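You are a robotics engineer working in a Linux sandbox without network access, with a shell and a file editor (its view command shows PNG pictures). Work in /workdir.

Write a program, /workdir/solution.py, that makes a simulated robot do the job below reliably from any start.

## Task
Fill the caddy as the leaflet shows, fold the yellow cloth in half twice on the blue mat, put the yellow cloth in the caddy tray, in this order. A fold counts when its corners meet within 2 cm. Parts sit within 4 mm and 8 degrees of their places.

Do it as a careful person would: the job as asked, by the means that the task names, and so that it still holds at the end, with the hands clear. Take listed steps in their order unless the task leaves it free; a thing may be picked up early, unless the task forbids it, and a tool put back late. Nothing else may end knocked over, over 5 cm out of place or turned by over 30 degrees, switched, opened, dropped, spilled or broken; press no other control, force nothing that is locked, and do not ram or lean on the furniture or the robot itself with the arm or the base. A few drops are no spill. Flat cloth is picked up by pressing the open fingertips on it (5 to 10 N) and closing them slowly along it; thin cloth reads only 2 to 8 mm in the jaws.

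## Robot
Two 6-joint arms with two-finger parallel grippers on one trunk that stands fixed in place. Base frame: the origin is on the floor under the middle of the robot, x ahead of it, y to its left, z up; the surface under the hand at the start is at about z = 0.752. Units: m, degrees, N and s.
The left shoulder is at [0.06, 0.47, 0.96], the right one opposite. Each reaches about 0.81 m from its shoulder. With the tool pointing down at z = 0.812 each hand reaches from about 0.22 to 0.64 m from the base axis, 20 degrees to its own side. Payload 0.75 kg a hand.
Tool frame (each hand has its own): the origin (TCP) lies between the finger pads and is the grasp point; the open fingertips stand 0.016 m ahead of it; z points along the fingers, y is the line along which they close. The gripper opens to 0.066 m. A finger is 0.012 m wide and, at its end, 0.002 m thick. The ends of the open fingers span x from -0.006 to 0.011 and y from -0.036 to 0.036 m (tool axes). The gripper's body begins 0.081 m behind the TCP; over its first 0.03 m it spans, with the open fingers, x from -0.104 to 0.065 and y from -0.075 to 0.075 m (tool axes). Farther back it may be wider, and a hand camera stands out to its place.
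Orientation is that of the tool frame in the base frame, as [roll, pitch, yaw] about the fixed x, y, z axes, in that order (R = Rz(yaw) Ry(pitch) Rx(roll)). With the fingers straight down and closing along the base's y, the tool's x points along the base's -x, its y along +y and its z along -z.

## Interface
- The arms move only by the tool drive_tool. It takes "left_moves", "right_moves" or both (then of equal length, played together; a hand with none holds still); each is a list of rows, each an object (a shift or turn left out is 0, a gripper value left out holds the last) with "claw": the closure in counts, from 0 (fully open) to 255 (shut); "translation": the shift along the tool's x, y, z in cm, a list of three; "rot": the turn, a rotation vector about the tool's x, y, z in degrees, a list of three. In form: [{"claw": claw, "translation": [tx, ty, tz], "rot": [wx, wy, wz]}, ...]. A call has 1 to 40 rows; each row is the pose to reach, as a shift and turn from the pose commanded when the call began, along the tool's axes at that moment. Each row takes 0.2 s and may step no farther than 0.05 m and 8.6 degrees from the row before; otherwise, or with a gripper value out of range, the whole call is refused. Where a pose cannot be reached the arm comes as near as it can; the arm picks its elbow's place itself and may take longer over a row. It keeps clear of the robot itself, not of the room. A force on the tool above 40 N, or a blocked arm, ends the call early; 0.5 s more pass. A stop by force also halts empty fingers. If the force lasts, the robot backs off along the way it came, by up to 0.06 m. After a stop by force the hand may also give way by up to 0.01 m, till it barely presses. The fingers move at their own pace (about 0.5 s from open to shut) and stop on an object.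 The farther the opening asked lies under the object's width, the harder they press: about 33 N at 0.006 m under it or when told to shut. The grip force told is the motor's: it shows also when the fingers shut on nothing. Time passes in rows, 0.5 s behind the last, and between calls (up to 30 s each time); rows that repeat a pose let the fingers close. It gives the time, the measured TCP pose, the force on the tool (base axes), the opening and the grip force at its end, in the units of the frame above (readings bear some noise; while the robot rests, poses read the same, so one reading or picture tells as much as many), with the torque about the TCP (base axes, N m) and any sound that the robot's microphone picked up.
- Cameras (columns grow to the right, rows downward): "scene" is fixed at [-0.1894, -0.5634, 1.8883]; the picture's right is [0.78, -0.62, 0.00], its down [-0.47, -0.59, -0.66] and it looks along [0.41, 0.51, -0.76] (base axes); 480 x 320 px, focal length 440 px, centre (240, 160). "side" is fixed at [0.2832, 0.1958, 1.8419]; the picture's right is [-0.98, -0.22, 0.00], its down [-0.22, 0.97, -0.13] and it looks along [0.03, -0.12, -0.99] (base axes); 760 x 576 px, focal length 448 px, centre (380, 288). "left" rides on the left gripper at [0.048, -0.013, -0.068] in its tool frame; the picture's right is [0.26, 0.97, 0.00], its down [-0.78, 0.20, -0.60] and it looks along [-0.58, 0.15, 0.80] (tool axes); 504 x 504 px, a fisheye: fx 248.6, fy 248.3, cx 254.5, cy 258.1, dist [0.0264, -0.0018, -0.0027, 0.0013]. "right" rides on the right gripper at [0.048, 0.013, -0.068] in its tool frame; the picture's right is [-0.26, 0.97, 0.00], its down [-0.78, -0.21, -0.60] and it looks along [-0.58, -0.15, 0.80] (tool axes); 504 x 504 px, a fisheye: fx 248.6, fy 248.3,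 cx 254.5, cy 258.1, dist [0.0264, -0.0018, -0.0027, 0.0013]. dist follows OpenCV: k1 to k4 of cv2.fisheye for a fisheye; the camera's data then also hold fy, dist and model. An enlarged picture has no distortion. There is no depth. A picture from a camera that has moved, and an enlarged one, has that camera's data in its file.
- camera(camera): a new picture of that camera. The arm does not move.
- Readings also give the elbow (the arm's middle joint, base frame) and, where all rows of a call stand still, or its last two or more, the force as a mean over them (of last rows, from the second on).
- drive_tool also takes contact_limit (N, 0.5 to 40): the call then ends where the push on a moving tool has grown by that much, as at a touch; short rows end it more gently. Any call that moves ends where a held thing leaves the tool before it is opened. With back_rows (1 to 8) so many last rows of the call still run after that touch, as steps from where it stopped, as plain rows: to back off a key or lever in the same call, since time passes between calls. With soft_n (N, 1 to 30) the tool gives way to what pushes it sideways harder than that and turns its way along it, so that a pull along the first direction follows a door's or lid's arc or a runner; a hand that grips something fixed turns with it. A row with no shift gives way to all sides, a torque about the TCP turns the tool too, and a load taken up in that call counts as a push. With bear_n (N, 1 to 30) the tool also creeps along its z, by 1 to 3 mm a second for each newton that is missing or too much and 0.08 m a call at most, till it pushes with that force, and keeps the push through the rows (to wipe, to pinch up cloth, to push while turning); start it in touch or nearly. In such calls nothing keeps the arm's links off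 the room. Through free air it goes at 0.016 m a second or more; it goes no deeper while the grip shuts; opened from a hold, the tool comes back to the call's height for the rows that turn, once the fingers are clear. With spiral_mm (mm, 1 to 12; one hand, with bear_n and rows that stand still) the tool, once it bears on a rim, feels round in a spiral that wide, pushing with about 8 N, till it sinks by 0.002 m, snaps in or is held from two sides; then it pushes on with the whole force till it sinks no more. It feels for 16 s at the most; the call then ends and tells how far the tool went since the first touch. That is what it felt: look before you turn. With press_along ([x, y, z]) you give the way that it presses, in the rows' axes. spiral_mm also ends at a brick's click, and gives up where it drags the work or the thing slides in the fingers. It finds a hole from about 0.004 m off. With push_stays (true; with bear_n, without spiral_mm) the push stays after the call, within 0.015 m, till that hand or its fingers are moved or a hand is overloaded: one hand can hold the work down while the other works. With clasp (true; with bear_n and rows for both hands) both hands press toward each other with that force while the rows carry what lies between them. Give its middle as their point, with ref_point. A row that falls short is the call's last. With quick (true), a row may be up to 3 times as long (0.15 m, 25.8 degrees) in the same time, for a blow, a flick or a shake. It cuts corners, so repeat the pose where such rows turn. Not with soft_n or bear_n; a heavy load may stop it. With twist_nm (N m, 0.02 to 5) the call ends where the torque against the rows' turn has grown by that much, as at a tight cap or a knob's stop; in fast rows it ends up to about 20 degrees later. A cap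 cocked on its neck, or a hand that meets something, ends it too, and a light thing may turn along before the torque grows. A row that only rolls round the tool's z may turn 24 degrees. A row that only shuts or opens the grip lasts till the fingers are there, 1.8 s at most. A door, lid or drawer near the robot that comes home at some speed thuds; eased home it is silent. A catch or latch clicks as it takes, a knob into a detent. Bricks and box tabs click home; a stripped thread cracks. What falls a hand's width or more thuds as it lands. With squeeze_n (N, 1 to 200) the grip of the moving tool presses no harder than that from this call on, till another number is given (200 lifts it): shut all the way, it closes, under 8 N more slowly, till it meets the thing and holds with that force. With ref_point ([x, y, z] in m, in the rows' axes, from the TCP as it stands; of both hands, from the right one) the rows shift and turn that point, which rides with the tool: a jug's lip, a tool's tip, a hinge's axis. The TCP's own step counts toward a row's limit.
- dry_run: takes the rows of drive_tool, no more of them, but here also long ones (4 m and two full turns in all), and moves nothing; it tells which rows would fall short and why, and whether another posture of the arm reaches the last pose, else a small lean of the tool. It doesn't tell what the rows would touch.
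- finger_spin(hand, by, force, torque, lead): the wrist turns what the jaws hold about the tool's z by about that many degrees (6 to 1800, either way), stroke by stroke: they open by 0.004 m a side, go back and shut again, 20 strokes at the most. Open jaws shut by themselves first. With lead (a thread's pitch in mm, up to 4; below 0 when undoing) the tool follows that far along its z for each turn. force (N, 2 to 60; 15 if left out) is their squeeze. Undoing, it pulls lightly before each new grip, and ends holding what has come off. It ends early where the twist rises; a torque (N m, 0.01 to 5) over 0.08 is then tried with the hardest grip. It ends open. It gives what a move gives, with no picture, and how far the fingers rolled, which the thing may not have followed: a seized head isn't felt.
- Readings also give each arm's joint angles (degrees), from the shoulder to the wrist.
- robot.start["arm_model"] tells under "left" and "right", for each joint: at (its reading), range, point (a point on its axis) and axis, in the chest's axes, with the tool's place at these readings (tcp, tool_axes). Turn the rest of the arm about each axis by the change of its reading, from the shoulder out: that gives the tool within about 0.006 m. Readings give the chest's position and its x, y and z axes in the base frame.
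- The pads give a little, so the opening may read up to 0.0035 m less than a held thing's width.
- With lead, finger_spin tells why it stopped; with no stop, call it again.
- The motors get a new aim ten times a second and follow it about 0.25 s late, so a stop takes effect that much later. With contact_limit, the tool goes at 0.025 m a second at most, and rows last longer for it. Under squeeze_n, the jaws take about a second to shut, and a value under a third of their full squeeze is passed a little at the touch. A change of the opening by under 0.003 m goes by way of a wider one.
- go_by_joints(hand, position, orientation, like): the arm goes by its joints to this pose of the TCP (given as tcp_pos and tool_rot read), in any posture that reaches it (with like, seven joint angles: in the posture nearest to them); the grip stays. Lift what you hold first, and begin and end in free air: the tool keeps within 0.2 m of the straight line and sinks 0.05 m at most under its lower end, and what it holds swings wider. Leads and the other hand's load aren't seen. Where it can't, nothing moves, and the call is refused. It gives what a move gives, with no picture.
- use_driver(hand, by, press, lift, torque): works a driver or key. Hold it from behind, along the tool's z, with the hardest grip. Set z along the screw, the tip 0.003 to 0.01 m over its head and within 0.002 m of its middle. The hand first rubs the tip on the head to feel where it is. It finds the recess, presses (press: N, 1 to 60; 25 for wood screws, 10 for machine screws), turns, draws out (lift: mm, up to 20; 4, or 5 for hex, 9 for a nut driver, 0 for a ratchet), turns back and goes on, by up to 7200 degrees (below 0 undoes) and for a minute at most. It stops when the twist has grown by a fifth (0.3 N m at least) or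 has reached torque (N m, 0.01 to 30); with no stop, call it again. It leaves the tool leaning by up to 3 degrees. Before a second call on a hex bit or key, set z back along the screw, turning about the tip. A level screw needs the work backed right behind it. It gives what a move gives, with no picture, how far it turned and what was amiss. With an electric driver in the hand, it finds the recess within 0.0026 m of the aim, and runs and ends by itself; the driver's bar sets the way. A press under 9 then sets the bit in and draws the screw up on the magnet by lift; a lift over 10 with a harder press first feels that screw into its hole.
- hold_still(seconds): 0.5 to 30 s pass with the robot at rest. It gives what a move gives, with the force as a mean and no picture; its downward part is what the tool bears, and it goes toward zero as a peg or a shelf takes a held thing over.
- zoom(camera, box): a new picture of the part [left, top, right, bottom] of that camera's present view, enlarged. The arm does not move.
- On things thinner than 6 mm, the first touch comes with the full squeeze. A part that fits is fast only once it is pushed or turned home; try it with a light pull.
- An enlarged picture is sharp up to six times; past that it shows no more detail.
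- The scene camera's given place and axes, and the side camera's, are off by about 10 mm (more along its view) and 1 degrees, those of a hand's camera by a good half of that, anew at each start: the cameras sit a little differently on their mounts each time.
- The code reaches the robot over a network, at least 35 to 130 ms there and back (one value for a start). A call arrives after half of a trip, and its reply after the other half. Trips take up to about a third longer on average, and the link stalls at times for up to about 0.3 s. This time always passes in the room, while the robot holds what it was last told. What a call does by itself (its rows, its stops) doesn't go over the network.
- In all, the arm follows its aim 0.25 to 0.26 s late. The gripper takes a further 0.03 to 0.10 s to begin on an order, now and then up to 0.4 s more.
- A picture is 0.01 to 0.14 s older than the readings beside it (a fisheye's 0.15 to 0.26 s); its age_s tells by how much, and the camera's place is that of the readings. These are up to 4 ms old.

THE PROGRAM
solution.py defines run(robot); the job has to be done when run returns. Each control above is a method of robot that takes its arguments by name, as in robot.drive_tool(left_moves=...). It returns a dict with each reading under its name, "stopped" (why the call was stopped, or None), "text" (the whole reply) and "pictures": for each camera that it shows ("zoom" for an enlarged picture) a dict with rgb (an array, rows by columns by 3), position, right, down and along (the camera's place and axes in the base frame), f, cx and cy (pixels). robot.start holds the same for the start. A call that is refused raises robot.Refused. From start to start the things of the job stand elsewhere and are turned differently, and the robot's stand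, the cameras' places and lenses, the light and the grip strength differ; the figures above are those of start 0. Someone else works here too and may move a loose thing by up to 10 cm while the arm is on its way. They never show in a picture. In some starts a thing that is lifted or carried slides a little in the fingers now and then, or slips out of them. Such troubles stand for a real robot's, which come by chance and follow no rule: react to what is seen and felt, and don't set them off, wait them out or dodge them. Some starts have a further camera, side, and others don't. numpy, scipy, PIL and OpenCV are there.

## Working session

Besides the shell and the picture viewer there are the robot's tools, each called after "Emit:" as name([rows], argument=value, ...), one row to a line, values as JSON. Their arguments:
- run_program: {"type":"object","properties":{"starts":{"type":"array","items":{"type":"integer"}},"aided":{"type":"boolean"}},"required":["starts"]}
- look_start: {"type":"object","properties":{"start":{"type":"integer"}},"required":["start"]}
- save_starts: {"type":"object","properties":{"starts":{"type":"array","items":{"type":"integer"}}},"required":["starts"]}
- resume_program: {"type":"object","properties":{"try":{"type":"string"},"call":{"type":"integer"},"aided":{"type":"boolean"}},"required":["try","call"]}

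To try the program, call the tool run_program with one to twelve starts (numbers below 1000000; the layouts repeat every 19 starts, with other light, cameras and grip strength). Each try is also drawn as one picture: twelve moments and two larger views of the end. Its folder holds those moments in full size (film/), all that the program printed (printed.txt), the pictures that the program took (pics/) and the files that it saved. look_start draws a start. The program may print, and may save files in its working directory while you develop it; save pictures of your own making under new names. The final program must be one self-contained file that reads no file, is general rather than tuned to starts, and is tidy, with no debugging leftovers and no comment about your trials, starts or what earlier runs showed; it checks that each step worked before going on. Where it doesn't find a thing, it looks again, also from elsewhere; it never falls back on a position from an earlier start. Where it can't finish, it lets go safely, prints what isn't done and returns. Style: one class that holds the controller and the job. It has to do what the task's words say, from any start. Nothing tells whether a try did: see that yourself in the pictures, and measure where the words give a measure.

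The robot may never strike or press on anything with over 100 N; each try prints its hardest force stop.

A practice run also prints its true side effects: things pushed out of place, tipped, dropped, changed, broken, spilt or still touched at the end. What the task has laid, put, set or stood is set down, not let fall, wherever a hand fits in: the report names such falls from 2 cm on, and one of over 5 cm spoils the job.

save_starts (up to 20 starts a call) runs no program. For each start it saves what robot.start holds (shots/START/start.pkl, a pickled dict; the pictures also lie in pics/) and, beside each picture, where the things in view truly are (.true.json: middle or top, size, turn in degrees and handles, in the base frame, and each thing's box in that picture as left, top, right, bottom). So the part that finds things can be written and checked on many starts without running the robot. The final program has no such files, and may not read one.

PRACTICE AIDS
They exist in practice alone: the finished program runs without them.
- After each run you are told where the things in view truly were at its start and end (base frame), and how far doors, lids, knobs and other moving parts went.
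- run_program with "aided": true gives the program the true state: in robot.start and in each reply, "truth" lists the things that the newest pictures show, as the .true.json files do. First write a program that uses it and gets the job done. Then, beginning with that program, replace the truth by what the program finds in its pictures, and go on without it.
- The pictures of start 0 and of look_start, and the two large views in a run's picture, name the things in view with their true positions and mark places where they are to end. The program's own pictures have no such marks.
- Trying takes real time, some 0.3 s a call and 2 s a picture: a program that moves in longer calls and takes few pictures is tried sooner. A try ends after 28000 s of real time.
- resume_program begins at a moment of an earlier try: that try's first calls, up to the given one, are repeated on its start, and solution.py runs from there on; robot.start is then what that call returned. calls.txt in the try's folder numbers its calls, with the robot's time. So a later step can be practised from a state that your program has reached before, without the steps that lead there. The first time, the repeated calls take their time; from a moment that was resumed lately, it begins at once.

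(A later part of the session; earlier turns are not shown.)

```bash
cd /workdir; cat src/a_head.py src/b_geo.py src/c_shapes.py
```

```text
"""Fill the cleaning caddy, fold the yellow cloth twice on the mat and put it in the tray.

All positions are in the mat's frame: the origin lies under the middle of the mat, x points away
from the robot, y to its left and z is the height above the floor. The hand cameras see the mat's
edges, and from them each arm learns how its true pose differs from its readings.
"""
from contextlib import suppress
from types import SimpleNamespace

import cv2
import numpy as np
from scipy import ndimage
from scipy.optimize import least_squares
from scipy.spatial.transform import Rotation

HANDS = ("left", "right")
SIDE = {"left": 1, "right": -1}
JOINTS = [0, 1, 3, 4, 5, 6]
UP = np.array([0.0, 0.0, 1.0])

TABLE_TOP, MAT_TOP, MAT_HALF, MAT_ROUND = 0.750, 0.752, 0.184, 0.0155
CLOTH_SIDE, SEEN_SIDE, CORNER_SPAN, LEAST_SPAN, FOLD_Y = 0.29, 0.284, 0.272, 0.227, 0.015
LAYER, GRIP_GAP = 0.002, 0.0005
FULL_GAP, TIP_AHEAD, TIP_CORNER = 0.066, 0.016, 0.0058
WRIST_BEHIND, WRIST_REACH, ARM_LENGTH, ELBOW_OFFSET = 0.2, 0.575, 0.606, 0.197

# The middle of a hand camera's free view, in the tool's axes.
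SIGHT = np.array([-0.2, 0.0, 1.0])

# Stiffness of each joint in N m per radian, and half the band in which it sticks.
STIFFNESS = np.array([43, 265, 227, 10.4, 37, 10.4])
FRICTION = np.radians([0.22, 0.62, 0.38, 0.10, 0.08, 0.22])

# Prior of an arm's pose error: joint zeros, base shift and tilt, tool shift and tilt, outward shift.
ERROR_MEAN = np.r_[np.zeros(8), -0.002, np.zeros(4), -0.002, 0, 0, -0.0023]
ERROR_SPREAD = np.r_[np.radians([3, 0.3, 0.7, 2.2, 1.3, 2.2]), 0.025, 0.025, 0.003, np.radians([0.3, 0.3]),
                     0.002, 0.002, 0.0012, np.radians([0.4, 0.4]), 0.0008]


def rot(vector):
    return cv2.Rodrigues(np.asarray(vector, float))[0]


def turn_of(matrix):
    return Rotation.from_matrix(matrix).as_rotvec()


def unit(vector):
    return vector / (np.linalg.norm(vector, axis=-1, keepdims=True) + 1e-12)


def heading(vector):
    return np.degrees(np.arctan2(vector[1], vector[0]))


def along(degrees):
    return np.array([np.cos(np.radians(degrees)), np.sin(np.radians(degrees))])


def wrap(degrees, period=360):
    return (degrees + period / 2) % period - period / 2


def at(xy, z):
    return np.array([xy[0], xy[1], z])


def frame(yaw=0.0, tilt=0.0, toward=None):
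    """Tool axes: fingers down, the camera looking along yaw, then leaned towards a heading."""
    lean = np.radians(tilt) * at(along((yaw if toward is None else toward) - 90), 0)
    return rot(lean) @ rot(UP * np.radians(yaw)) @ np.diag([-1.0, 1.0, -1.0])


def claw(gap):
    return int(round(255 * np.clip(1 - gap / FULL_GAP, 0, 1)))


def box_distance(xy, half, radius):
    """Signed distance from the outline of a rectangle with rounded corners."""
    q = np.abs(xy) - (np.asarray(half) - radius)
    return np.linalg.norm(np.maximum(q, 0), axis=-1) + np.minimum(q.max(-1), 0) - radius


def lens(picture, angle):
    k = picture["dist"]
    return 1 + k[0] * angle ** 2 + k[1] * angle ** 4 + k[2] * angle ** 6 + k[3] * angle ** 8


def project(picture, points):
    """Pixel indices (column, row) of points."""
    x, y, z = np.moveaxis((np.asarray(points) - picture["eye"]) @ picture["axes"], -1, 0)
    if picture.get("model") == "fisheye":
        radius = np.hypot(x, y) + 1e-12
        angle = np.arctan2(radius, z)
        bounded = np.minimum(angle, 1.4)
        scale = angle * lens(picture, bounded) / radius
    else:
        scale = 1 / np.maximum(z, 1e-3)
    return np.stack([picture["f"] * x * scale + picture["cx"],
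                     picture.get("fy", picture["f"]) * y * scale + picture["cy"]], -1) - 0.5


def rays(picture, pixels):
    """Unit directions through pixel indices."""
    pixels = np.asarray(pixels, float) + 0.5
    x = (pixels[..., 0] - picture["cx"]) / picture["f"]
    y = (pixels[..., 1] - picture["cy"]) / picture.get("fy", picture["f"])
    radius = np.hypot(x, y) + 1e-12
    angle = np.arctan(radius)
    if picture.get("model") == "fisheye":
        for _ in range(5):
            angle = radius / lens(picture, angle)
    sine = np.sin(angle) / radius
    return np.stack([x * sine, y * sine, np.cos(angle)], -1) @ picture["axes"].T


def on_plane(picture, pixels, z):
    """Where the rays through pixels meet a level plane."""
    way = rays(picture, pixels)
    return picture["eye"][:2] + way[..., :2] * (z - picture["eye"][2]) / np.minimum(way[..., 2:], -0.02)


def sample(image, pixels):
    """Bilinear samples of an image, zero outside of it."""
    flat = np.asarray(pixels, np.float32).reshape(-1, 2)
    padded = np.resize(flat, (-(-len(flat) // 1024), 1024, 2))
    values = cv2.remap(image, padded, None, cv2.INTER_LINEAR)
    return values.reshape(-1, *image.shape[2:])[:len(flat)].reshape(*pixels.shape[:-1], *image.shape[2:])


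def blobs(mask, least):
    """The connected parts of a mask that have some size, the largest first."""
    _, labels, stats, _ = cv2.connectedComponentsWithStats(mask.astype(np.uint8))
    return [labels == k for k in 1 + np.argsort(-stats[1:, 4]) if stats[k, 4] >= least]


def opened(mask, size=3):
    return cv2.morphologyEx(mask.astype(np.uint8), cv2.MORPH_OPEN, np.ones((size, size), np.uint8)) > 0


def outline(mask):
    """Boundary pixels of a mask and the outward normals there."""
    found = cv2.findContours(mask.astype(np.uint8), cv2.RETR_LIST, cv2.CHAIN_APPROX_NONE)[0]
    if not found:
        return np.zeros((0, 2)), np.zeros((0, 2))
    pixels = np.concatenate([c[:, 0] for c in found])
    rows, columns = np.gradient(cv2.GaussianBlur(mask.astype(np.float32), (0, 0), 2))
    return pixels.astype(float), -unit(np.stack([columns, rows], -1)[pixels[:, 1], pixels[:, 0]])


def mat_mask(image):
    """The blue mat: the largest blue patch and all others of the same tint."""
    total = image.sum(2) + 10
    parts = blobs(opened(((image[..., 2] - image[..., 0]) / total > 0.15) & (total > 80)), 150)
    tints = [unit(np.median(image[part], 0)) for part in parts]
    return sum((p for p, t in zip(parts, tints) if np.abs(t - tints[0]).max() < 0.045),
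               np.zeros(total.shape)) > 0


def mat_edge(image):
    """Sub-pixel points where the mat borders on the bare table."""
    mask = mat_mask(image)
    if not mask.any():
        return np.zeros((0, 2))
    pixels, normals = outline(mask)
    steps = np.arange(-4, 5.01, 0.5)
    colours = sample(image, pixels[:, None] + steps[:, None] * normals[:, None])
    inner, outer = colours[:, 0], colours[:, -1]
    good = ((outer[:, 0] - outer[:, 2] > 0.02 * outer.sum(1)) & (outer[:, 0] > 1.5 * inner[:, 0])
            & (outer[:, 2] > 0.5 * outer[:, 0])
            & (np.abs(unit(inner) - unit(np.median(image[mask], 0))).max(1) < 0.06))
    blue = (colours[..., 2] - colours[..., 0])[good]
    share = np.clip((blue - blue[:, -1:]) / (blue[:, :1] - blue[:, -1:] + 1e-6), 0, 1)
    return pixels[good] + (steps[0] + (share[:, 1:] + share[:, :-1]).sum(1) / 4)[:, None] * normals[good]


def cloth_mask(image):
    red, green, blue = np.moveaxis(image, -1, 0)
    return opened((blue < 0.58 * green) & (green > 0.68 * red) & (green < 1.1 * red) & (green > 22))


def cloth_outline(picture, z=MAT_TOP + 0.002):
    """Where the cloth's outline in a hand's picture lies, taken to be at one height; the fingers' outline is left out."""
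    pixels, normals = outline(sum(blobs(cloth_mask(picture["image"]), 200), np.zeros(picture["rgb"].shape[:2])))
    rim, beyond = on_plane(picture, pixels, z), on_plane(picture, pixels + 6 * normals, z)
    free = clear_of_fingers(picture, np.c_[beyond, np.full(len(beyond), z)])
    return rim[free & (rim[:, 0] < 0.27) & (np.abs(rim) < 0.6).all(1)]


def on_cloth(picture, xy, z=MAT_TOP + 0.002):
    """Whether a picture shows cloth at each of some points."""
    points = np.concatenate([xy, np.full((*xy.shape[:-1], 1), z)], -1)
    return sample(cloth_mask(picture["image"]).astype(np.float32), project(picture, points)) > 0.5


def disc(radius, step=0.001):
    grid = np.stack(np.meshgrid(*[np.arange(-radius, radius + step / 2, step)] * 2), -1).reshape(-1, 2)
    return grid[np.linalg.norm(grid, axis=1) <= radius]


def tip_near(picture, xy, away, radius=0.07):
    """The cloth's farthest tip in some direction round a place: where it is, the way into the cloth, and its angle."""
    rim = cloth_outline(picture)
    rim = rim[np.linalg.norm(rim - xy, axis=1) < radius]
    if not len(rim):
        raise RuntimeError("the cloth is not where it was")
    tip, around = rim[np.argmax(rim @ away)], disc(0.035)
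    covered = on_cloth(picture, tip + around)
    return SimpleNamespace(xy=tip, inward=unit(around[covered].sum(0)), angle=360 * covered.mean())


def flaw(tips):
    """How far two tips are from being flat corners at the ends of one side; under 1 they look perfect."""
    return max(abs(np.linalg.norm(tips[0].xy - tips[1].xy) - SEEN_SIDE) / 0.016, *(abs(tip.angle - 107) / 28 for tip in tips))


def four_corners(rim):
    """The corners of an outline that is roughly a rectangle: near left, near right, far right and far left."""
    turn = wrap(cv2.minAreaRect(rim.astype(np.float32))[2], 90)
    return np.array([rim[np.argmax(rim @ along(turn + way))] for way in (135, -135, -45, 45)])


def misshape(rim, corners):
    """How far an outline strays from the straight sides between its corners."""
    return np.percentile([abs(cv2.pointPolygonTest(corners.astype(np.float32), (float(x), float(y)), True))
                          for x, y in rim[::3]], 97)


# Colours once the mat has been given its known one: ranges of hue, saturation and brightness.
MAT_COLOUR = np.array([55, 80, 105], np.float32)
BLUE, WHITE, RED, DARK, GREEN, ORANGE, PURPLE, VAGUE = range(1, 9)
COLOURS = {DARK: (-180, 180, 0, 0.36, 0, 72), WHITE: (-180, 180, 0, 0.155, 112, 999),
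           BLUE: (-163, -135, 0.56, 1, 50, 999), RED: (-18, 12, 0.42, 1, 40, 999), GREEN: (115, 170, 0.33, 1, 35, 999),
           ORANGE: (12, 33, 0.56, 1, 70, 999), PURPLE: (-115, -55, 0.2, 1, 40, 999)}


def colour_labels(image):
    hue, saturation, brightness = np.moveaxis(cv2.cvtColor(image, cv2.COLOR_RGB2HSV), -1, 0)
    labels = np.zeros(hue.shape, np.uint8)
    for colour, limits in COLOURS.items():
        labels[np.all([(value >= limits[2 * k]) & (value <= limits[2 * k + 1])
                       for k, value in enumerate((wrap(hue), saturation, brightness))], 0)] = colour
    return labels


def label_at(picture, points):
    pixels = np.rint(project(picture, points)).astype(int)
    rows, columns = picture["labels"].shape
    return picture["labels"][np.clip(pixels[..., 1], 0, rows - 1), np.clip(pixels[..., 0], 0, columns - 1)]


def solid(sides, profile, shift=(0, 0), stretch=(1, 1)):
    """Points on the edges of a turned or square body; its profile is rows of height, radius (mm) and colour.

    Each row of the result is a point, its piece of edge, the normals of its own and of the next face,
    and the colours of these two.
    """
    angles = (np.arange(sides + 1) + 0.5) * 2 * np.pi / sides
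    ring = np.c_[np.cos(angles), np.sin(angles)] / np.cos(np.pi / sides) * stretch
    grid = np.array([np.c_[ring * r + shift, np.full(sides + 1, z)] for z, r, _ in profile]) / 1000
    normals = unit(np.cross(grid[1:, 1:] - grid[:-1, :-1], grid[1:, :-1] - grid[:-1, 1:]))
    rows = []
    for k, j in np.ndindex(normals.shape[:2]):
        corners = [grid[k, j], grid[k, j + 1], grid[k + 1, j + 1], grid[k + 1, j], grid[k, j]]
        others = [(max(k - 1, 0), j), (k, (j + 1) % sides), (min(k + 1, len(normals) - 1), j), (k, j - 1)]
        for a, b, other in zip(corners, corners[1:], others):
            count = int(np.ceil(np.linalg.norm(b - a) / 0.003))
            rows += [np.r_[a + (n + 0.5) / count * (b - a), (b - a) / count, normals[k, j], normals[other],
                           profile[k][2], profile[other[0]][2]] for n in range(count)]
    return np.array(rows)


def make_item(name, sides, grip, socket, key, profile):
    """An item with the height of its grip, the place of its socket along the bar (mm) and its telling colours."""
    profile = [(0, 0, profile[0][2])] + profile + [(profile[-1][0], 0, profile[-1][2])]
    heights, radii, colours = np.array(profile).T / [[1000], [1000], [1]]
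    return SimpleNamespace(
        name=name, square=sides == 4, edges=solid(sides, profile), heights=heights, radii=radii,
        faded=0.009, height=heights[-1], radius=radii.max(), width=2 * radii[1], grip=grip / 1000, socket=np.array([0.1, socket / 1000]),
        keys={c: np.mean(heights[np.nonzero(colours == c)[0][[0, -1]] + [0, colours[-1] != c]]) for c in key})


# The kit in the leaflet's order. The sockets lie in that order along the bar, from its left end.
ITEMS = [
    make_item("mist bottle", 32, 58, 76, (WHITE, BLUE),
              [(0, 16, VAGUE), (14.5, 16, BLUE), (65, 16, VAGUE), (74, 16, VAGUE), (84, 10.5, WHITE), (110.2, 10.5, WHITE), (112, 8.8, WHITE)]),
    make_item("dusting brush", 32, 56, 33, (RED, DARK),
              [(0, 12, RED), (49.5, 12, VAGUE), (61, 11, DARK), (83, 15.5, DARK), (89, 12, DARK), (93, 6.7, DARK)]),
    make_item("swab box", 4, 62, -8, (GREEN,), [(0, 13, GREEN), (80, 13, GREEN)]),
    make_item("lens pen", 32, 66, -45, (ORANGE,), [(0, 10, DARK), (58, 10, ORANGE), (90, 9.8, ORANGE), (92, 8, ORANGE)]),
    make_item("dropper bottle", 32, 54, -80, (PURPLE, WHITE),
              [(0, 11.5, PURPLE), (56, 11.5, PURPLE), (62.5, 7.9, WHITE), (72.7, 7.9, WHITE), (86, 4, WHITE)]),
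]

BAR_TOP, BAR_FRONT, SOCKET_FLOOR = 0.784, 0.072, 0.754
TRAY_MIDDLE, CADDY_HALF = np.array([-0.028, 0]), np.array([0.128, 0.1])
CADDY = SimpleNamespace(heights=[0], radii=[0], faded=0, edges=np.concatenate(
    [solid(4, [(2, 1, WHITE), (34, 1, WHITE), (34, 0, WHITE)], (100, 0), (28, 100)),
     solid(4, [(2, 100, WHITE), (17, 100, WHITE), (17, 95, WHITE)], (-28, 0))]
    + [solid(4 if item.square else 32, [(34, half + 1, WHITE), (34, half, WHITE), (33, half, WHITE)], 1000 * item.socket)
       for item in ITEMS for half in [1000 * item.radii[1] + 1.5]]))


def finger_distance(points, gap):
    """Rough distance from the fingers of points given in the tool's axes."""
    x, y, back = points[..., 0], np.abs(points[..., 1]) - gap / 2, TIP_AHEAD - points[..., 2]
    return np.max([-back, -0.004 - 0.17 * back - x, x - TIP_CORNER - 0.35 * back, -y, y - 0.003 - 0.32 * back], 0)


def hand_distance(points, pose, gap):
    """Least distance of some points from the fingers and the gripper's body."""
    local = (points - pose[0]) @ pose[1]
    body = np.max([local[:, 2] + 0.081, -0.104 - local[:, 0], local[:, 0] - 0.09, np.abs(local[:, 1]) - 0.075], 0)
    return np.minimum(finger_distance(local, gap), body).min(initial=1)


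def hands_apart(first, second):
    """The room between two hands at given poses, each taken as a cluster of balls."""
    balls = np.array([[0, 0, -40], [0, -45, -110], [0, 45, -110], [-75, 0, -120], [-35, 0, -120], [40, 0, -90],
                      [0, 0, -150], [0, 0, -200]]) / 1000
    one, other = (position + balls @ axes.T for position, axes in (first, second))
    return np.linalg.norm(one[:, None] - other, axis=-1).min() - 0.066


def clear_of_fingers(picture, points):
    """Which points the fingers do not hide from their hand's camera."""
    position, axes = picture["tool"]
    reach = np.minimum(np.arange(0.02, 0.13, 0.003), np.linalg.norm(points - picture["eye"], axis=1)[:, None] - 0.004)
    passed = (picture["eye"] + reach[..., None] * unit(points - picture["eye"])[:, None] - position) @ axes
    return finger_distance(passed, picture["gap"]).min(1) > 0.0005


def in_view(picture, points):
    """Which points a hand camera's picture covers and the fingers leave free."""
    pixels, size = project(picture, points), np.array(picture["rgb"].shape[1::-1])
    return (((pixels > 4) & (pixels < size - 5)).all(1) & (unit(points - picture["eye"]) @ picture["axes"][:, 2] > 0.5)
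            & clear_of_fingers(picture, points))


def covers(picture, shape, pose, points):
    """Which points a turned shape hides."""
    passed = points[:, None] + np.arange(0.002, 0.16, 0.002)[:, None] * unit(picture["eye"] - points)[:, None]
    x, y, z = np.moveaxis((passed - pose[0]) @ pose[1], -1, 0)
    return (np.hypot(x, y) < np.interp(z, shape.heights, shape.radii, 0, 0) - 4e-4).any(1)


def contour(picture, shape, pose, floor=0.0):
    """The visible outlines of a shape's colours: points, outward directions, colours and shares of the whole."""
    origin, axes = pose
    edges = shape.edges
    view = unit((picture["eye"] - origin) @ axes - edges[:, :3])
    keep = ((edges[:, 6:9] * view).sum(1) > 0) & (((edges[:, 9:12] * view).sum(1) <= 0) | (edges[:, 12] != edges[:, 13]))
    edges, view = edges[keep], view[keep]
    points, outward = origin + edges[:, :3] @ axes.T, np.cross(edges[:, 3:6], view) @ axes.T
    colours = np.where(edges[:, 2] < shape.faded, VAGUE, edges[:, 12])
    keep = ~covers(picture, shape, pose, points) & (points[:, 2] > floor)
    shares = np.linalg.norm(outward, axis=1) * (colours != VAGUE) * keep
    keep &= in_view(picture, points)
    for other, place in picture.get("known", ()):
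        keep &= other is shape or ~covers(picture, other, place, points)
    return points[keep], unit(outward[keep]), colours[keep], shares[keep] / (shares.sum() + 1e-9)


def match(picture, shape, pose, shifts=np.zeros((1, 3)), floor=0.0, width=0.0025, least=0.45):
    """The shift at which a shape's colours end best at its outlines, as a score up to 1 and a pose."""
    points, outward, colours, shares = contour(picture, shape, pose, floor)
    inside, outside = (label_at(picture, points + step * outward + shifts[:, None]) == colours for step in (-width, width))
    scores = (inside & ~outside) @ shares / max(shares.sum(), least)
    return scores.max(), (pose[0] + shifts[scores >= 0.97 * scores.max()].mean(0), pose[1])


def edge_offsets(picture, points, outward, reach):
    """How far outside of some outline points the strongest edge lies, its strength, and a pixel's size there."""
    pixel = np.median(np.linalg.norm(points - picture["eye"], axis=1)) / picture["f"]
    steps = np.linspace(-1, 1, 25) * max(reach, 2 * pixel)
    near, far = (sample(picture["image"], project(picture, points[:, None] + (steps + s)[:, None] * outward[:, None]))
                 for s in (-pixel, pixel))
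    slope = np.linalg.norm(np.sqrt(far) - np.sqrt(near), axis=-1)
    peak = (slope / (slope.max(1, keepdims=True) + 1e-6)) ** 8
    return peak @ steps / (peak.sum(1) + 1e-6), np.minimum(slope.max(1), 1), pixel


def refine(picture, shape, pose, shifts, turns, pivot, floor=0.0):
    """Fit a shape to a picture's edges. Shifts and turns about the pivot are its freedoms, as long as their spreads."""
    shifts, turns = np.reshape(shifts, (-1, 3)), np.reshape(turns, (-1, 3))
    origin, axes = pose
    x = np.zeros(len(shifts) + len(turns))
    for reach in (0.003, 0.002, 0.0015, 0.001, 0.001):
        points, outward, colours, _ = contour(picture, shape, pose, floor)
        if len(points) < 10:
            break
        off, strength, pixel = edge_offsets(picture, points, outward, reach)
        right = label_at(picture, points + (off - max(0.001, 2 * pixel))[:, None] * outward) == colours
        weight = (np.where(right | (colours == VAGUE), 1, 0.3) * strength
                  / (1 + (3 * off / max(reach, 2 * pixel)) ** 2) / (0.0006 + 0.5 * pixel) ** 2)
        jacobian = np.c_[outward @ shifts.T, np.cross(points - pivot, outward) @ turns.T]
        x += np.linalg.solve(jacobian.T * weight @ jacobian + np.eye(len(x)), jacobian.T * weight @ off - x)
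        turn = rot(x[len(shifts):] @ turns)
        pose = pivot + turn @ (origin - pivot) + x[:len(shifts)] @ shifts, turn @ axes
    return pose


def sharpness(picture, shape, pose):
    """How well edges in the picture run along a shape's outlines, from 0 to 1."""
    points, outward, _, _ = contour(picture, shape, pose)
    if len(points) < 10:
        return 0.0
    off, strength, _ = edge_offsets(picture, points, outward, 0.0012)
    return np.sum(np.minimum(2 * strength, 1) * np.exp(-(off / 0.0004) ** 2)) / max(len(points), 60)


def fit_held(picture, item, grasp):
    """An item's pose in the fingers, which is taken to be the known one unless another fits clearly better."""
    pivot, tool = picture["tool"]
    foot, axes = compose(picture["tool"], grasp)
    across = np.outer(np.arange(-0.009, 0.0091, 0.0015), tool[:, 0])
    guesses = [((foot, axes), 0.015, 0.06)]
    for tilt in range(-24, 25, 6):
        turn = rot(tool[:, 1] * np.radians(tilt))
        for slide in np.arange(-0.008 if tilt == 0 else 0, 0.04, 0.004 if tilt == 0 else 0.012):
            shifts = (across[:, None] + np.outer(np.arange(-1, 2) * (0.0013 if tilt == 0 else 0.004), UP)).reshape(-1, 3)
            guess = pivot + turn @ (foot - pivot) - slide * UP, turn @ axes
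            score, guess = match(picture, item, guess, shifts, width=0.002)
            if score > 0.25:
                guesses.append((guess, 0.05, -0.06 * (tilt != 0)))
    fits = []
    for guess, play, bonus in guesses:
        pose = refine(picture, item, guess, tool.T * [[0.002], [0.0005], [0.003]],
                      tool.T * [[0.005], [play], [0.01 * item.square]], pivot)
        fits.append((sharpness(picture, item, pose) + 0.3 * match(picture, item, pose, width=0.0015)[0] + bonus, pose))
    score, pose = max(fits, key=lambda one: one[0])
    return score, compose(inverse(picture["tool"]), pose)


def ground(xy, caddy=None):
    """The height of what a thing rests on at a place."""
    if caddy is not None:
        local = (xy[:2] - caddy[0][:2]) @ caddy[1][:2, :2]
        if (np.abs(local) < CADDY_HALF).all():
            return BAR_TOP if local[0] > BAR_FRONT else SOCKET_FLOOR
    return MAT_TOP if np.abs(xy[:2]).max() < MAT_HALF else TABLE_TOP


def standing(xy, yaw, z):
    return at(xy, z), rot(UP * np.radians(yaw))


def lying(item, xy, yaw, z, height):
    """An item on its side, its x axis upward and its top towards a heading, with some height of it over a place."""
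    axes = rot(UP * np.radians(yaw + 180)) @ rot([0, -np.pi / 2, 0])
    return at(xy, z + item.width / 2) - height * axes[:, 2], axes


def is_upright(pose):
    return pose[1][2, 2] > 0.9


def level_shifts(radius, step):
    return np.pad(disc(radius, step), ((0, 0), (0, 1)))


def fit_resting(picture, item, guesses, radius=0.012):
    """The best of some poses of an item on the table, fitted to a picture, with its score."""
    shifts = level_shifts(radius, radius / 6)
    score, pose = max((match(picture, item, guess, shifts) for guess in guesses), key=lambda found: found[0])
    if score > 0.25:
        pose = refine(picture, item, pose, 0.005 * np.eye(3)[:2], UP * 0.2 * (item.square or not is_upright(pose)),
                      pose[0] + pose[1][:, 2] * item.height / 2)
        score = match(picture, item, pose)[0]
    return score, pose


def find_item(picture, item, caddy):
    """Search a picture for an item, standing or lying; gives its score and pose."""
    upright, fallen = [], []
    for colour, height in item.keys.items():
        for blob in blobs(opened(picture["labels"] == colour, 2), 12)[:8]:
            pixel = np.mean(np.nonzero(blob), 1)[::-1]
            xy = on_plane(picture, pixel, TABLE_TOP + height)
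            area = blob.sum() * (np.linalg.norm(at(xy, TABLE_TOP + height) - picture["eye"]) / picture["f"]) ** 2
            if not 4e-5 < area < 0.006 or np.abs(xy).max() > 0.62:
                continue
            for z in (TABLE_TOP, BAR_TOP):
                xy = on_plane(picture, pixel, z + height)
                if z == TABLE_TOP or ground(xy, caddy) == z:
                    upright.append([standing(xy, yaw, max(z, min(ground(xy, caddy), SOCKET_FLOOR)))
                                    for yaw in range(0, 90, 15 if item.square else 90)])
            xy = on_plane(picture, pixel, TABLE_TOP + item.radius)
            fallen.append([lying(item, xy, yaw, min(ground(xy, caddy), SOCKET_FLOOR), height) for yaw in range(0, 360, 12)])
    found = [fit_resting(picture, item, guesses, 0.018) for guesses in upright]
    if not any(score > 0.8 for score, _ in found):
        found += [fit_resting(picture, item, guesses) for guesses in fallen]
    return max(found, key=lambda one: one[0], default=(0.0, None))


def fit_caddy(picture, guesses, radius, least=0.45):
    shifts = level_shifts(radius, radius / 6)
    pose = max((match(picture, CADDY, guess, shifts, width=0.003) for guess in guesses), key=lambda found: found[0])[1]
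    pose = refine(picture, CADDY, pose, 0.005 * np.eye(3)[:2], UP * 0.03, pose[0] + 0.1 * pose[1][:, 0])
    return match(picture, CADDY, pose, least=least)[0], pose


def caddy_moved(picture, caddy):
    """Whether a close picture shows the caddy clearly better at another place than where it was."""
    there, elsewhere = (max(match(picture, CADDY, turned(caddy, yaw), shifts, width=0.003, least=0.08)[0] for yaw in yaws)
                        for shifts, yaws in ((level_shifts(0.006, 0.002), [0]), (level_shifts(0.1, 0.005), range(-12, 13, 4))))
    return elsewhere > there + 0.22


def find_caddy(picture):
    """Search a picture for the caddy; gives its score and pose."""
    guesses = []
    white = cv2.morphologyEx((picture["labels"] == WHITE).astype(np.uint8), cv2.MORPH_CLOSE, np.ones((5, 5)))
    for blob in blobs(opened(white, 5), 2000):
        middle, size, angle = cv2.minAreaRect(on_plane(picture, outline(blob)[0], TABLE_TOP + 0.02).astype(np.float32))
        if 0.15 < min(size) and max(size) < 0.34:
            guesses += [standing(middle, angle + turn + nudge, TABLE_TOP) for turn in range(0, 360, 90) for nudge in (-3, 0, 3)]
    return fit_caddy(picture, guesses, 0.021) if guesses else (0.0, None)


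def turned(pose, degrees):
    return pose[0], rot(UP * np.radians(degrees)) @ pose[1]


def compose(first, second):
    return first[0] + first[1] @ second[0], first[1] @ second[1]


def inverse(pose):
    return -pose[0] @ pose[1], pose[1].T


def raised(pose, height):
    return pose[0] + height * UP, pose[1]
```

```bash
cd /workdir; cat src/d_arm.py src/e_setup.py
```

```text
class CaddyJob:
    """The controller of the two arms and the job that it does with them."""

    def __init__(self, robot):
        self.robot = robot
        self.now = robot.start
        self.to_mat = (np.eye(3), np.zeros(3))
        self.arm = {hand: self.new_arm(hand) for hand in HANDS}
        self.seen, self.placed, self.caddy, self.grasp = {}, [], None, None
        self.heap, self.cloth_at = np.zeros((0, 3)), np.array([0.05, 0.3])
        self.take(robot.start)

    # Arm model

    def new_arm(self, hand):
        model, chest = self.now["arm_model"][hand], np.array(self.now["chest position"])
        position, axes = self.reading(hand)
        camera = self.now["pictures"][hand]
        eye = axes.T @ (camera["position"] - position)
        angles = np.radians(model["at"])[JOINTS]
        return SimpleNamespace(
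            zero=angles, axes=unit(np.array(model["axis"])[JOINTS]),
            points=np.array(model["point"])[JOINTS] + chest, tcp=np.array(model["tcp"]) + chest,
            frame=Rotation.from_matrix(np.transpose(model["tool_axes"])).as_matrix(),
            limits=np.radians(model["range"])[JOINTS], q=angles, slack=np.zeros(6),
            error=ERROR_MEAN.copy(), doubt=np.diag(ERROR_SPREAD ** 2),
            view=camera, gain=np.float32(1), eye_read=eye, eye=eye, eye_axes=axes.T @ self.camera_axes(camera))

    @staticmethod
    def camera_axes(picture):
        return Rotation.from_matrix(np.stack([picture[k] for k in ("right", "down", "along")], 1)).as_matrix()

    def reading(self, hand):
        axes = Rotation.from_euler("xyz", self.now[hand + "_tool_rot"], degrees=True).as_matrix()
        return np.array(self.now[hand + "_tcp_pos"]), axes

    def forward(self, hand, q):
        """Tool position, axes and Jacobian in the base frame, as the motors would read them."""
        arm = self.arm[hand]
        turn, shift = np.eye(3), np.zeros(3)
        axes, points = np.zeros((6, 3)), np.zeros((6, 3))
        for k in range(6):
            axes[k], points[k] = turn @ arm.axes[k], turn @ arm.points[k] + shift
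            step = rot(axes[k] * (q[k] - arm.zero[k]))
            turn, shift = step @ turn, step @ (shift - points[k]) + points[k]
        position = turn @ arm.tcp + shift
        return position, turn @ arm.frame, np.r_[np.cross(axes, position - points).T, axes.T]

    def expected(self, hand, q):
        """Pose without errors in the mat's frame, its Jacobian, and how the error terms move it."""
        position, axes, jacobian = self.forward(hand, q)
        turn, shift = self.to_mat
        lever, axes, none = turn @ (position - self.arm[hand].points[1]), turn @ axes, np.zeros((3, 3))
        jacobian = np.r_[turn @ jacobian[:3], turn @ jacobian[3:]]
        terms = np.c_[jacobian, np.r_[np.eye(3), none], np.r_[np.cross(np.eye(3), lever).T, np.eye(3)][:, :2],
                      np.r_[axes, none], np.r_[none, axes][:, :2],
                      np.r_[unit((lever - WRIST_BEHIND * axes[:, 2])[:2]), np.zeros(4)]]
        return turn @ position + shift, axes, jacobian, terms

    def true_pose(self, hand, q):
        position, axes, jacobian, terms = self.expected(hand, q)
        twist = terms @ self.arm[hand].error
        return position + twist[:3], rot(twist[3:]) @ axes, jacobian

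    def pose(self, hand):
        """Best knowledge of where the tool truly is."""
        return self.true_pose(hand, self.arm[hand].q)[:2]

    @staticmethod
    def solve(model, position, axes, q):
        """Joint angles at which a model takes a pose, and by how much it misses."""
        for _ in range(25):
            here, held, jacobian = model(q)
            miss = np.r_[position - here, turn_of(axes @ held.T)]
            if np.abs(miss).max() < 3e-5:
                break
            q = q + np.clip(np.linalg.solve(jacobian.T @ jacobian + 1e-5 * np.eye(6), jacobian.T @ miss), -0.4, 0.4)
        return q, np.abs(miss).max()

    def shoulder(self, hand):
        return self.to_mat[0] @ self.arm[hand].points[1] + self.to_mat[1] + self.arm[hand].error[6:9]

    def outward(self, hand, point):
        """Heading from the shoulder to a point."""
        return heading(point[:2] - self.shoulder(hand)[:2])

    def reach(self, hand, point):
        """Level distance from the shoulder to a point."""
        return np.linalg.norm(point[:2] - self.shoulder(hand)[:2])

    def lean(self, hand, point, toward=None, most=60):
        """The least tilt towards a heading with which the tool reaches a point, or None."""
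        toward = self.outward(hand, point) if toward is None else toward
        for tilt in range(0, most + 1):
            if np.linalg.norm(point - WRIST_BEHIND * frame(toward, tilt)[:, 2] - self.shoulder(hand)) < WRIST_REACH:
                return tilt
        return None

    def note(self, hand, position, axes, guess):
        """Follow a new reading of the tool's pose."""
        self.arm[hand].q = self.solve(lambda q: self.forward(hand, q), position, axes, guess)[0]

    def take(self, reply):
        self.now = reply
        for hand in HANDS:
            self.note(hand, *self.reading(hand), np.radians(reply[hand + "_joint angles"])[JOINTS])

    def gap(self, hand):
        return self.now[hand + "_finger_gap"]

    # Motion

    def aim(self, hand, q, slack):
        """The pose to command so that the joints come to rest at q against sag and friction."""
        position, axes, _ = self.forward(hand, q)
        stretch = np.linalg.norm((position - 0.12 * axes[:, 2] - self.arm[hand].points[1])[:2]) - 0.45
        sag = np.radians([0, -1.1 - 3.5 * stretch, -0.3, 0, -0.2, 0])
        return self.forward(hand, q + sag + slack)[:2]

    def joint_path(self, hand, poses, q=None):
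        """Joint angles for each of a row of true poses."""
        arm = self.arm[hand]
        path = [arm.q if q is None else q]
        for position, axes in poses:
            q, miss = self.solve(lambda angles: self.true_pose(hand, angles), position, axes, path[-1])
            if miss > 0.002 or (q < arm.limits[:, 0] + 0.02).any() or (q > arm.limits[:, 1] - 0.02).any():
                raise RuntimeError(f"the {hand} hand cannot reach {np.round(position, 3)}")
            path.append(q)
        return path[1:]

    def spaced(self, paths, pace):
        """Poses along straight lines through the hands' way points, one per row, eased at the ends."""
        points = {hand: [self.pose(hand)] + list(path) for hand, path in paths.items()}
        costs = np.max([[max(np.linalg.norm(b[0] - a[0]) / pace,
                             np.degrees(np.linalg.norm(turn_of(b[1] @ a[1].T))) / min(6.5, 220 * pace), 1e-6)
                         for a, b in zip(path, path[1:])] for path in points.values()], 0)
        weights = np.ones(int(costs.sum()) + 2)
        weights[[0, -1]] = 0.5
        marks = np.interp(np.cumsum(weights) / weights.sum() * costs.sum(), np.r_[0, np.cumsum(costs)],
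                          np.arange(len(costs) + 1))
        result = {hand: [] for hand in paths}
        for hand, path in points.items():
            for mark in marks:
                k = min(int(mark), len(costs) - 1)
                (a, first), (b, second), share = path[k], path[k + 1], mark - k
                result[hand].append((a + share * (b - a), rot(share * turn_of(second @ first.T)) @ first))
        return result

    def drive(self, paths, gaps=None, pushes=None, **options):
        """One call through rows of joint angles, openings and downward pushes; tells if it ran to its end."""
        plans, moves = {}, {}
        for hand, path in paths.items():
            arm = self.arm[hand]
            origin, axes = self.aim(hand, arm.q, arm.slack)
            slack, rows = np.clip(arm.slack, -FRICTION, FRICTION), []
            for k, (before, q) in enumerate(zip([arm.q] + path, path)):
                slack = np.clip(slack + 8 * (q - before), -FRICTION, FRICTION)
                push = 0 if pushes is None else pushes[k]
                load = (push if np.ndim(push) else -push * UP) @ self.forward(hand, q)[2][:3] / STIFFNESS
                position, turned = self.aim(hand, q, slack + load)
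                rows.append({"translation": (100 * axes.T @ (position - origin)).tolist(),
                             "rot": np.degrees(turn_of(axes.T @ turned)).tolist()})
                if gaps is not None:
                    rows[-1]["claw"] = claw(gaps[k])
            plans[hand], moves[hand + "_moves"] = (arm.q, path[-1], slack + load), rows
        self.take(self.robot.drive_tool(**moves, **options))
        short = self.now["stopped"] or any(np.linalg.norm(self.true_pose(hand, path[-1])[0] - self.pose(hand)[0]) > 0.03
                                           for hand, path in paths.items())
        for hand, (before, goal, slack) in plans.items():
            arm = self.arm[hand]
            sliding = np.abs(arm.q - before) > np.radians(0.15)
            if short:
                arm.slack = np.clip(slack, -FRICTION, FRICTION)
            elif pushes is not None:
                arm.slack = goal + slack - arm.q
            else:
                arm.slack = np.where(sliding, slack, np.clip(goal + slack - arm.q, -FRICTION, FRICTION))
        return not short

    def play(self, paths, rest=0, gap=None, **options):
        """Drive through joint paths of any length, then rest for some rows."""
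        paths = {hand: path + path[-1:] * rest for hand, path in paths.items()}
        return all(self.drive({hand: path[first:first + 40] for hand, path in paths.items()},
                              None if gap is None else [gap] * 40, **options)
                   for first in range(0, len(next(iter(paths.values()))), 40))

    def follow(self, paths, pace=0.035, **options):
        """Move one or both hands straight through way points; pace is the length of a row."""
        return self.play({hand: self.joint_path(hand, poses) for hand, poses in self.spaced(paths, pace).items()},
                         **options)

    def posture(self, hand, position, axes):
        """Joint angles for a pose with the forearm unrolled, the wrist bent up or down as needed."""
        wrist = position - WRIST_BEHIND * axes[:, 2] - self.shoulder(hand)
        span = min(np.linalg.norm(wrist), 0.6)
        rise, bend = np.arcsin(wrist[2] / np.linalg.norm(wrist)), np.arccos(span / ARM_LENGTH)
        pitch = np.arctan2(axes[2, 2], axes[:2, 2] @ unit(wrist[:2]))
        guess = np.array([np.radians(heading(wrist)) * self.arm[hand].axes[0, 2],
                          np.pi / 2 - ELBOW_OFFSET - rise - bend, 2 * bend + ELBOW_OFFSET, 0, rise - bend - pitch, 0])
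        return self.joint_path(hand, [(position, axes)], guess)[0]

    def move(self, hand, position, axes=None, **options):
        return self.follow({hand: [(position, self.pose(hand)[1] if axes is None else axes)]}, **options)

    def settle(self, goals, within=0.001, tries=3):
        """Correct what friction has left between the hands and their goals."""
        for _ in range(tries):
            off = {hand: [goal] for hand, goal in goals.items()
                   if np.linalg.norm(self.pose(hand)[0] - goal[0]) > within
                   or np.linalg.norm(turn_of(self.pose(hand)[1] @ goal[1].T)) > 10 * within}
            if not off:
                return
            self.follow(off, pace=0.01, rest=1)

    def jaws(self, hands, gap, rows=1, **options):
        """Take the fingers to an opening over so many rows, with the arms still."""
        moves = {hand + "_moves": [{"claw": claw(g)} for g in np.linspace(self.gap(hand), gap, rows + 1)[1:]]
                 for hand in hands}
        self.take(self.robot.drive_tool(**moves, **options))

    # Seeing

    def snap(self, camera, box=None):
        if box is None:
            picture = dict(self.robot.camera(camera=camera)["pictures"][camera])
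        else:
            picture = dict(self.robot.zoom(camera=camera, box=[int(round(b)) for b in box])["pictures"]["zoom"])
        picture.update(image=cv2.GaussianBlur(picture["rgb"].astype(np.float32), (0, 0), 0.8), camera=camera,
                       eye=np.array(picture["position"]), axes=self.camera_axes(picture))
        if camera in HANDS:
            arm = self.arm[camera]
            axes = picture["axes"] @ arm.eye_axes.T
            self.note(camera, picture["eye"] - axes @ arm.eye_read, axes, arm.q)
            picture["image"] *= arm.gain
            picture.update(gap=self.gap(camera), labels=colour_labels(picture["image"]))
            self.place_eye(picture, *self.pose(camera))
        return picture

    def place_eye(self, picture, position, axes):
        arm = self.arm[picture["camera"]]
        picture.update(eye=position + axes @ arm.eye, axes=axes @ arm.eye_axes, tool=(position, axes))

    def look(self, hand, box=None):
        """A picture from a hand whose pose has been corrected by the mat's edges in it."""
        picture = self.snap(hand, box)
        self.learn_pose(picture)
        return picture

    def learn_pose(self, picture):
        """Kalman update of an arm's pose error from the mat's edges."""
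        hand, edge = picture["camera"], mat_edge(picture["image"])
        arm = self.arm[hand]
        picture["edge_fit"] = 0.0
        if len(edge) < 60:
            return
        edge = edge[::len(edge) // 250 + 1]
        position, axes, _, terms = self.expected(hand, arm.q)
        prior = terms @ arm.error
        spread = terms @ arm.doubt @ terms.T + np.diag([3e-4] * 3 + [1e-3] * 3) ** 2
        root = np.linalg.cholesky(spread)
        seen = rays(picture, edge) @ picture["axes"]

        def misfit(x):
            twist = prior + root @ x
            self.place_eye(picture, position + twist[:3], rot(twist[3:]) @ axes)
            way = seen @ picture["axes"].T
            steep = np.maximum(-way[:, 2], 0.05)
            reach = (picture["eye"][2] - MAT_TOP) / steep
            off = box_distance(picture["eye"][:2] + way[:, :2] * reach[:, None], MAT_HALF, MAT_ROUND)
            return off / reach * np.sqrt(steep) * 250

        x, weight = np.zeros(6), np.sqrt(12 / len(edge)) / 0.15
        for scale in (30, 8, 2, 0.6):
            def residuals(y):
                off = misfit(y)
                return np.r_[weight * np.sign(off) * scale * np.sqrt(np.log1p((off / scale) ** 2)), y]
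            fit = least_squares(residuals, x, method="lm", max_nfev=120)
            x = fit.x
        picture["edge_fit"] = np.mean(np.abs(misfit(x)) < 0.8)
        picture["surprise"] = np.linalg.norm(x)
        if picture["edge_fit"] < 0.6 or picture["surprise"] > 9:
            picture["edge_fit"] = 0.0
            misfit(np.zeros(6))
            return
        gain = arm.doubt @ terms.T @ np.linalg.inv(spread)
        left_over = root @ np.linalg.inv(fit.jac.T @ fit.jac) @ root.T
        arm.error = arm.error + gain @ root @ x
        arm.doubt = arm.doubt - gain @ (spread - left_over) @ gain.T

    def learn_eye(self, hand):
        """Find the hand camera's true place from the two fingertips as seen against the mat."""
        arm = self.arm[hand]
        picture = self.snap(hand, [105, 100, 405, 400])
        image = picture["image"]
        red, _, blue = np.moveaxis(image * MAT_COLOUR / np.median(image[mat_mask(image)], 0), -1, 0)
        dark = opened((blue < 69) & (blue - red < 22) & (red - blue < 8))
        rows, columns = np.nonzero(sum(blobs(dark, 4000), np.zeros(dark.shape)))
        way = rays(picture, np.c_[columns, rows]) @ picture["tool"][1]
        slope = way[:, :2] / way[:, 2:]
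        ahead = np.array([TIP_CORNER, 0, TIP_AHEAD]) - arm.eye_read
        across = slope[:, 1] - ahead[1] / ahead[2]
        tips = []
        for side in (-1, 1):
            near = slope[(side * across > 0) & (slope[:, 0] < -0.15)]
            if not len(near):
                return False
            tips.append(near[np.argmax(near[:, 0] - side * near[:, 1])])
        depth = (self.gap(hand) + 0.0002) / (tips[1][1] - tips[0][1])
        eye = np.array([TIP_CORNER, 0, TIP_AHEAD]) - depth * np.r_[np.mean(tips, 0), 1]
        if np.linalg.norm(eye - arm.eye_read) > 0.035 or abs(tips[1][0] - tips[0][0]) > 0.04:
            return False
        arm.eye = eye
        return True

    # Getting ready

    def locate_mat(self, picture):
        """Put the origin at the middle of the mat, roughly, as a picture shows it."""
        mask = mat_mask(picture["image"])
        if mask.sum() < 600:
            return False
        xy = on_plane(picture, outline(mask)[0], MAT_TOP)
        middle, size, angle = cv2.minAreaRect(xy.astype(np.float32))
        if min(size) < 1.4 * MAT_HALF or max(size) > 2.7 * MAT_HALF:
            return False
        turn = rot(-UP * np.radians(wrap(angle, 90)))
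        self.to_mat = (turn @ self.to_mat[0], turn @ (self.to_mat[1] - at(middle, 0)))
        return True

    def park_pose(self, hand):
        return at(self.shoulder(hand)[:2] + [0.3, -0.08 * SIDE[hand]], 1.03), frame(-15 * SIDE[hand])

    def park(self, *hands):
        """Take hands up and back to their own sides."""
        lifted = {hand: self.within_reach(hand, raised(self.pose(hand), max(0.93 - self.pose(hand)[0][2], 0))) for hand in hands}
        with suppress(RuntimeError):
            if self.follow({hand: [lifted[hand], self.park_pose(hand)] for hand in hands}):
                return
        for hand in hands:
            with suppress(RuntimeError):
                self.move(hand, *lifted[hand])
            start, goal = self.arm[hand].q, self.posture(hand, *self.park_pose(hand))
            self.play({hand: list(np.linspace(start, goal, int(np.abs(goal - start).sum() / 0.07) + 2))})

    def get_ready(self):
        """Find the mat and calibrate both hands over it."""
        self.park(*HANDS)
        fixed = [name for name in ("side", "scene") if name in self.robot.start["pictures"]]
        if not any(self.locate_mat(self.snap(name)) for name in fixed):
            for hand in HANDS:
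                self.move(hand, at(self.shoulder(hand)[:2] + [0.33, -0.33 * SIDE[hand]], 1.06), frame(), rest=2)
                found = self.locate_mat(self.snap(hand))
                self.park(hand)
                if found:
                    break
            else:
                raise RuntimeError("the blue mat was not found")
        for hand in ("right", "left"):
            side = SIDE[hand]
            for x, y, z, yaw in ((-0.09, -0.04, 0.93, 0), (-0.06, 0, 0.91, -20), (-0.1, 0.03, 0.92, -40)):
                spot = np.array([x, y if hand == "right" else y + 0.06, z])
                self.move(hand, spot, frame(side * yaw, self.lean(hand, spot), self.outward(hand, spot)), rest=2)
                if self.learn_eye(hand):
                    break
            else:
                raise RuntimeError(f"the {hand} fingertips were not found in the hand's camera")
            image = self.look(hand)["image"]
            self.arm[hand].gain = MAT_COLOUR / np.median(image[mat_mask(image)], 0)
            if hand == "right":
                self.park(hand)
```

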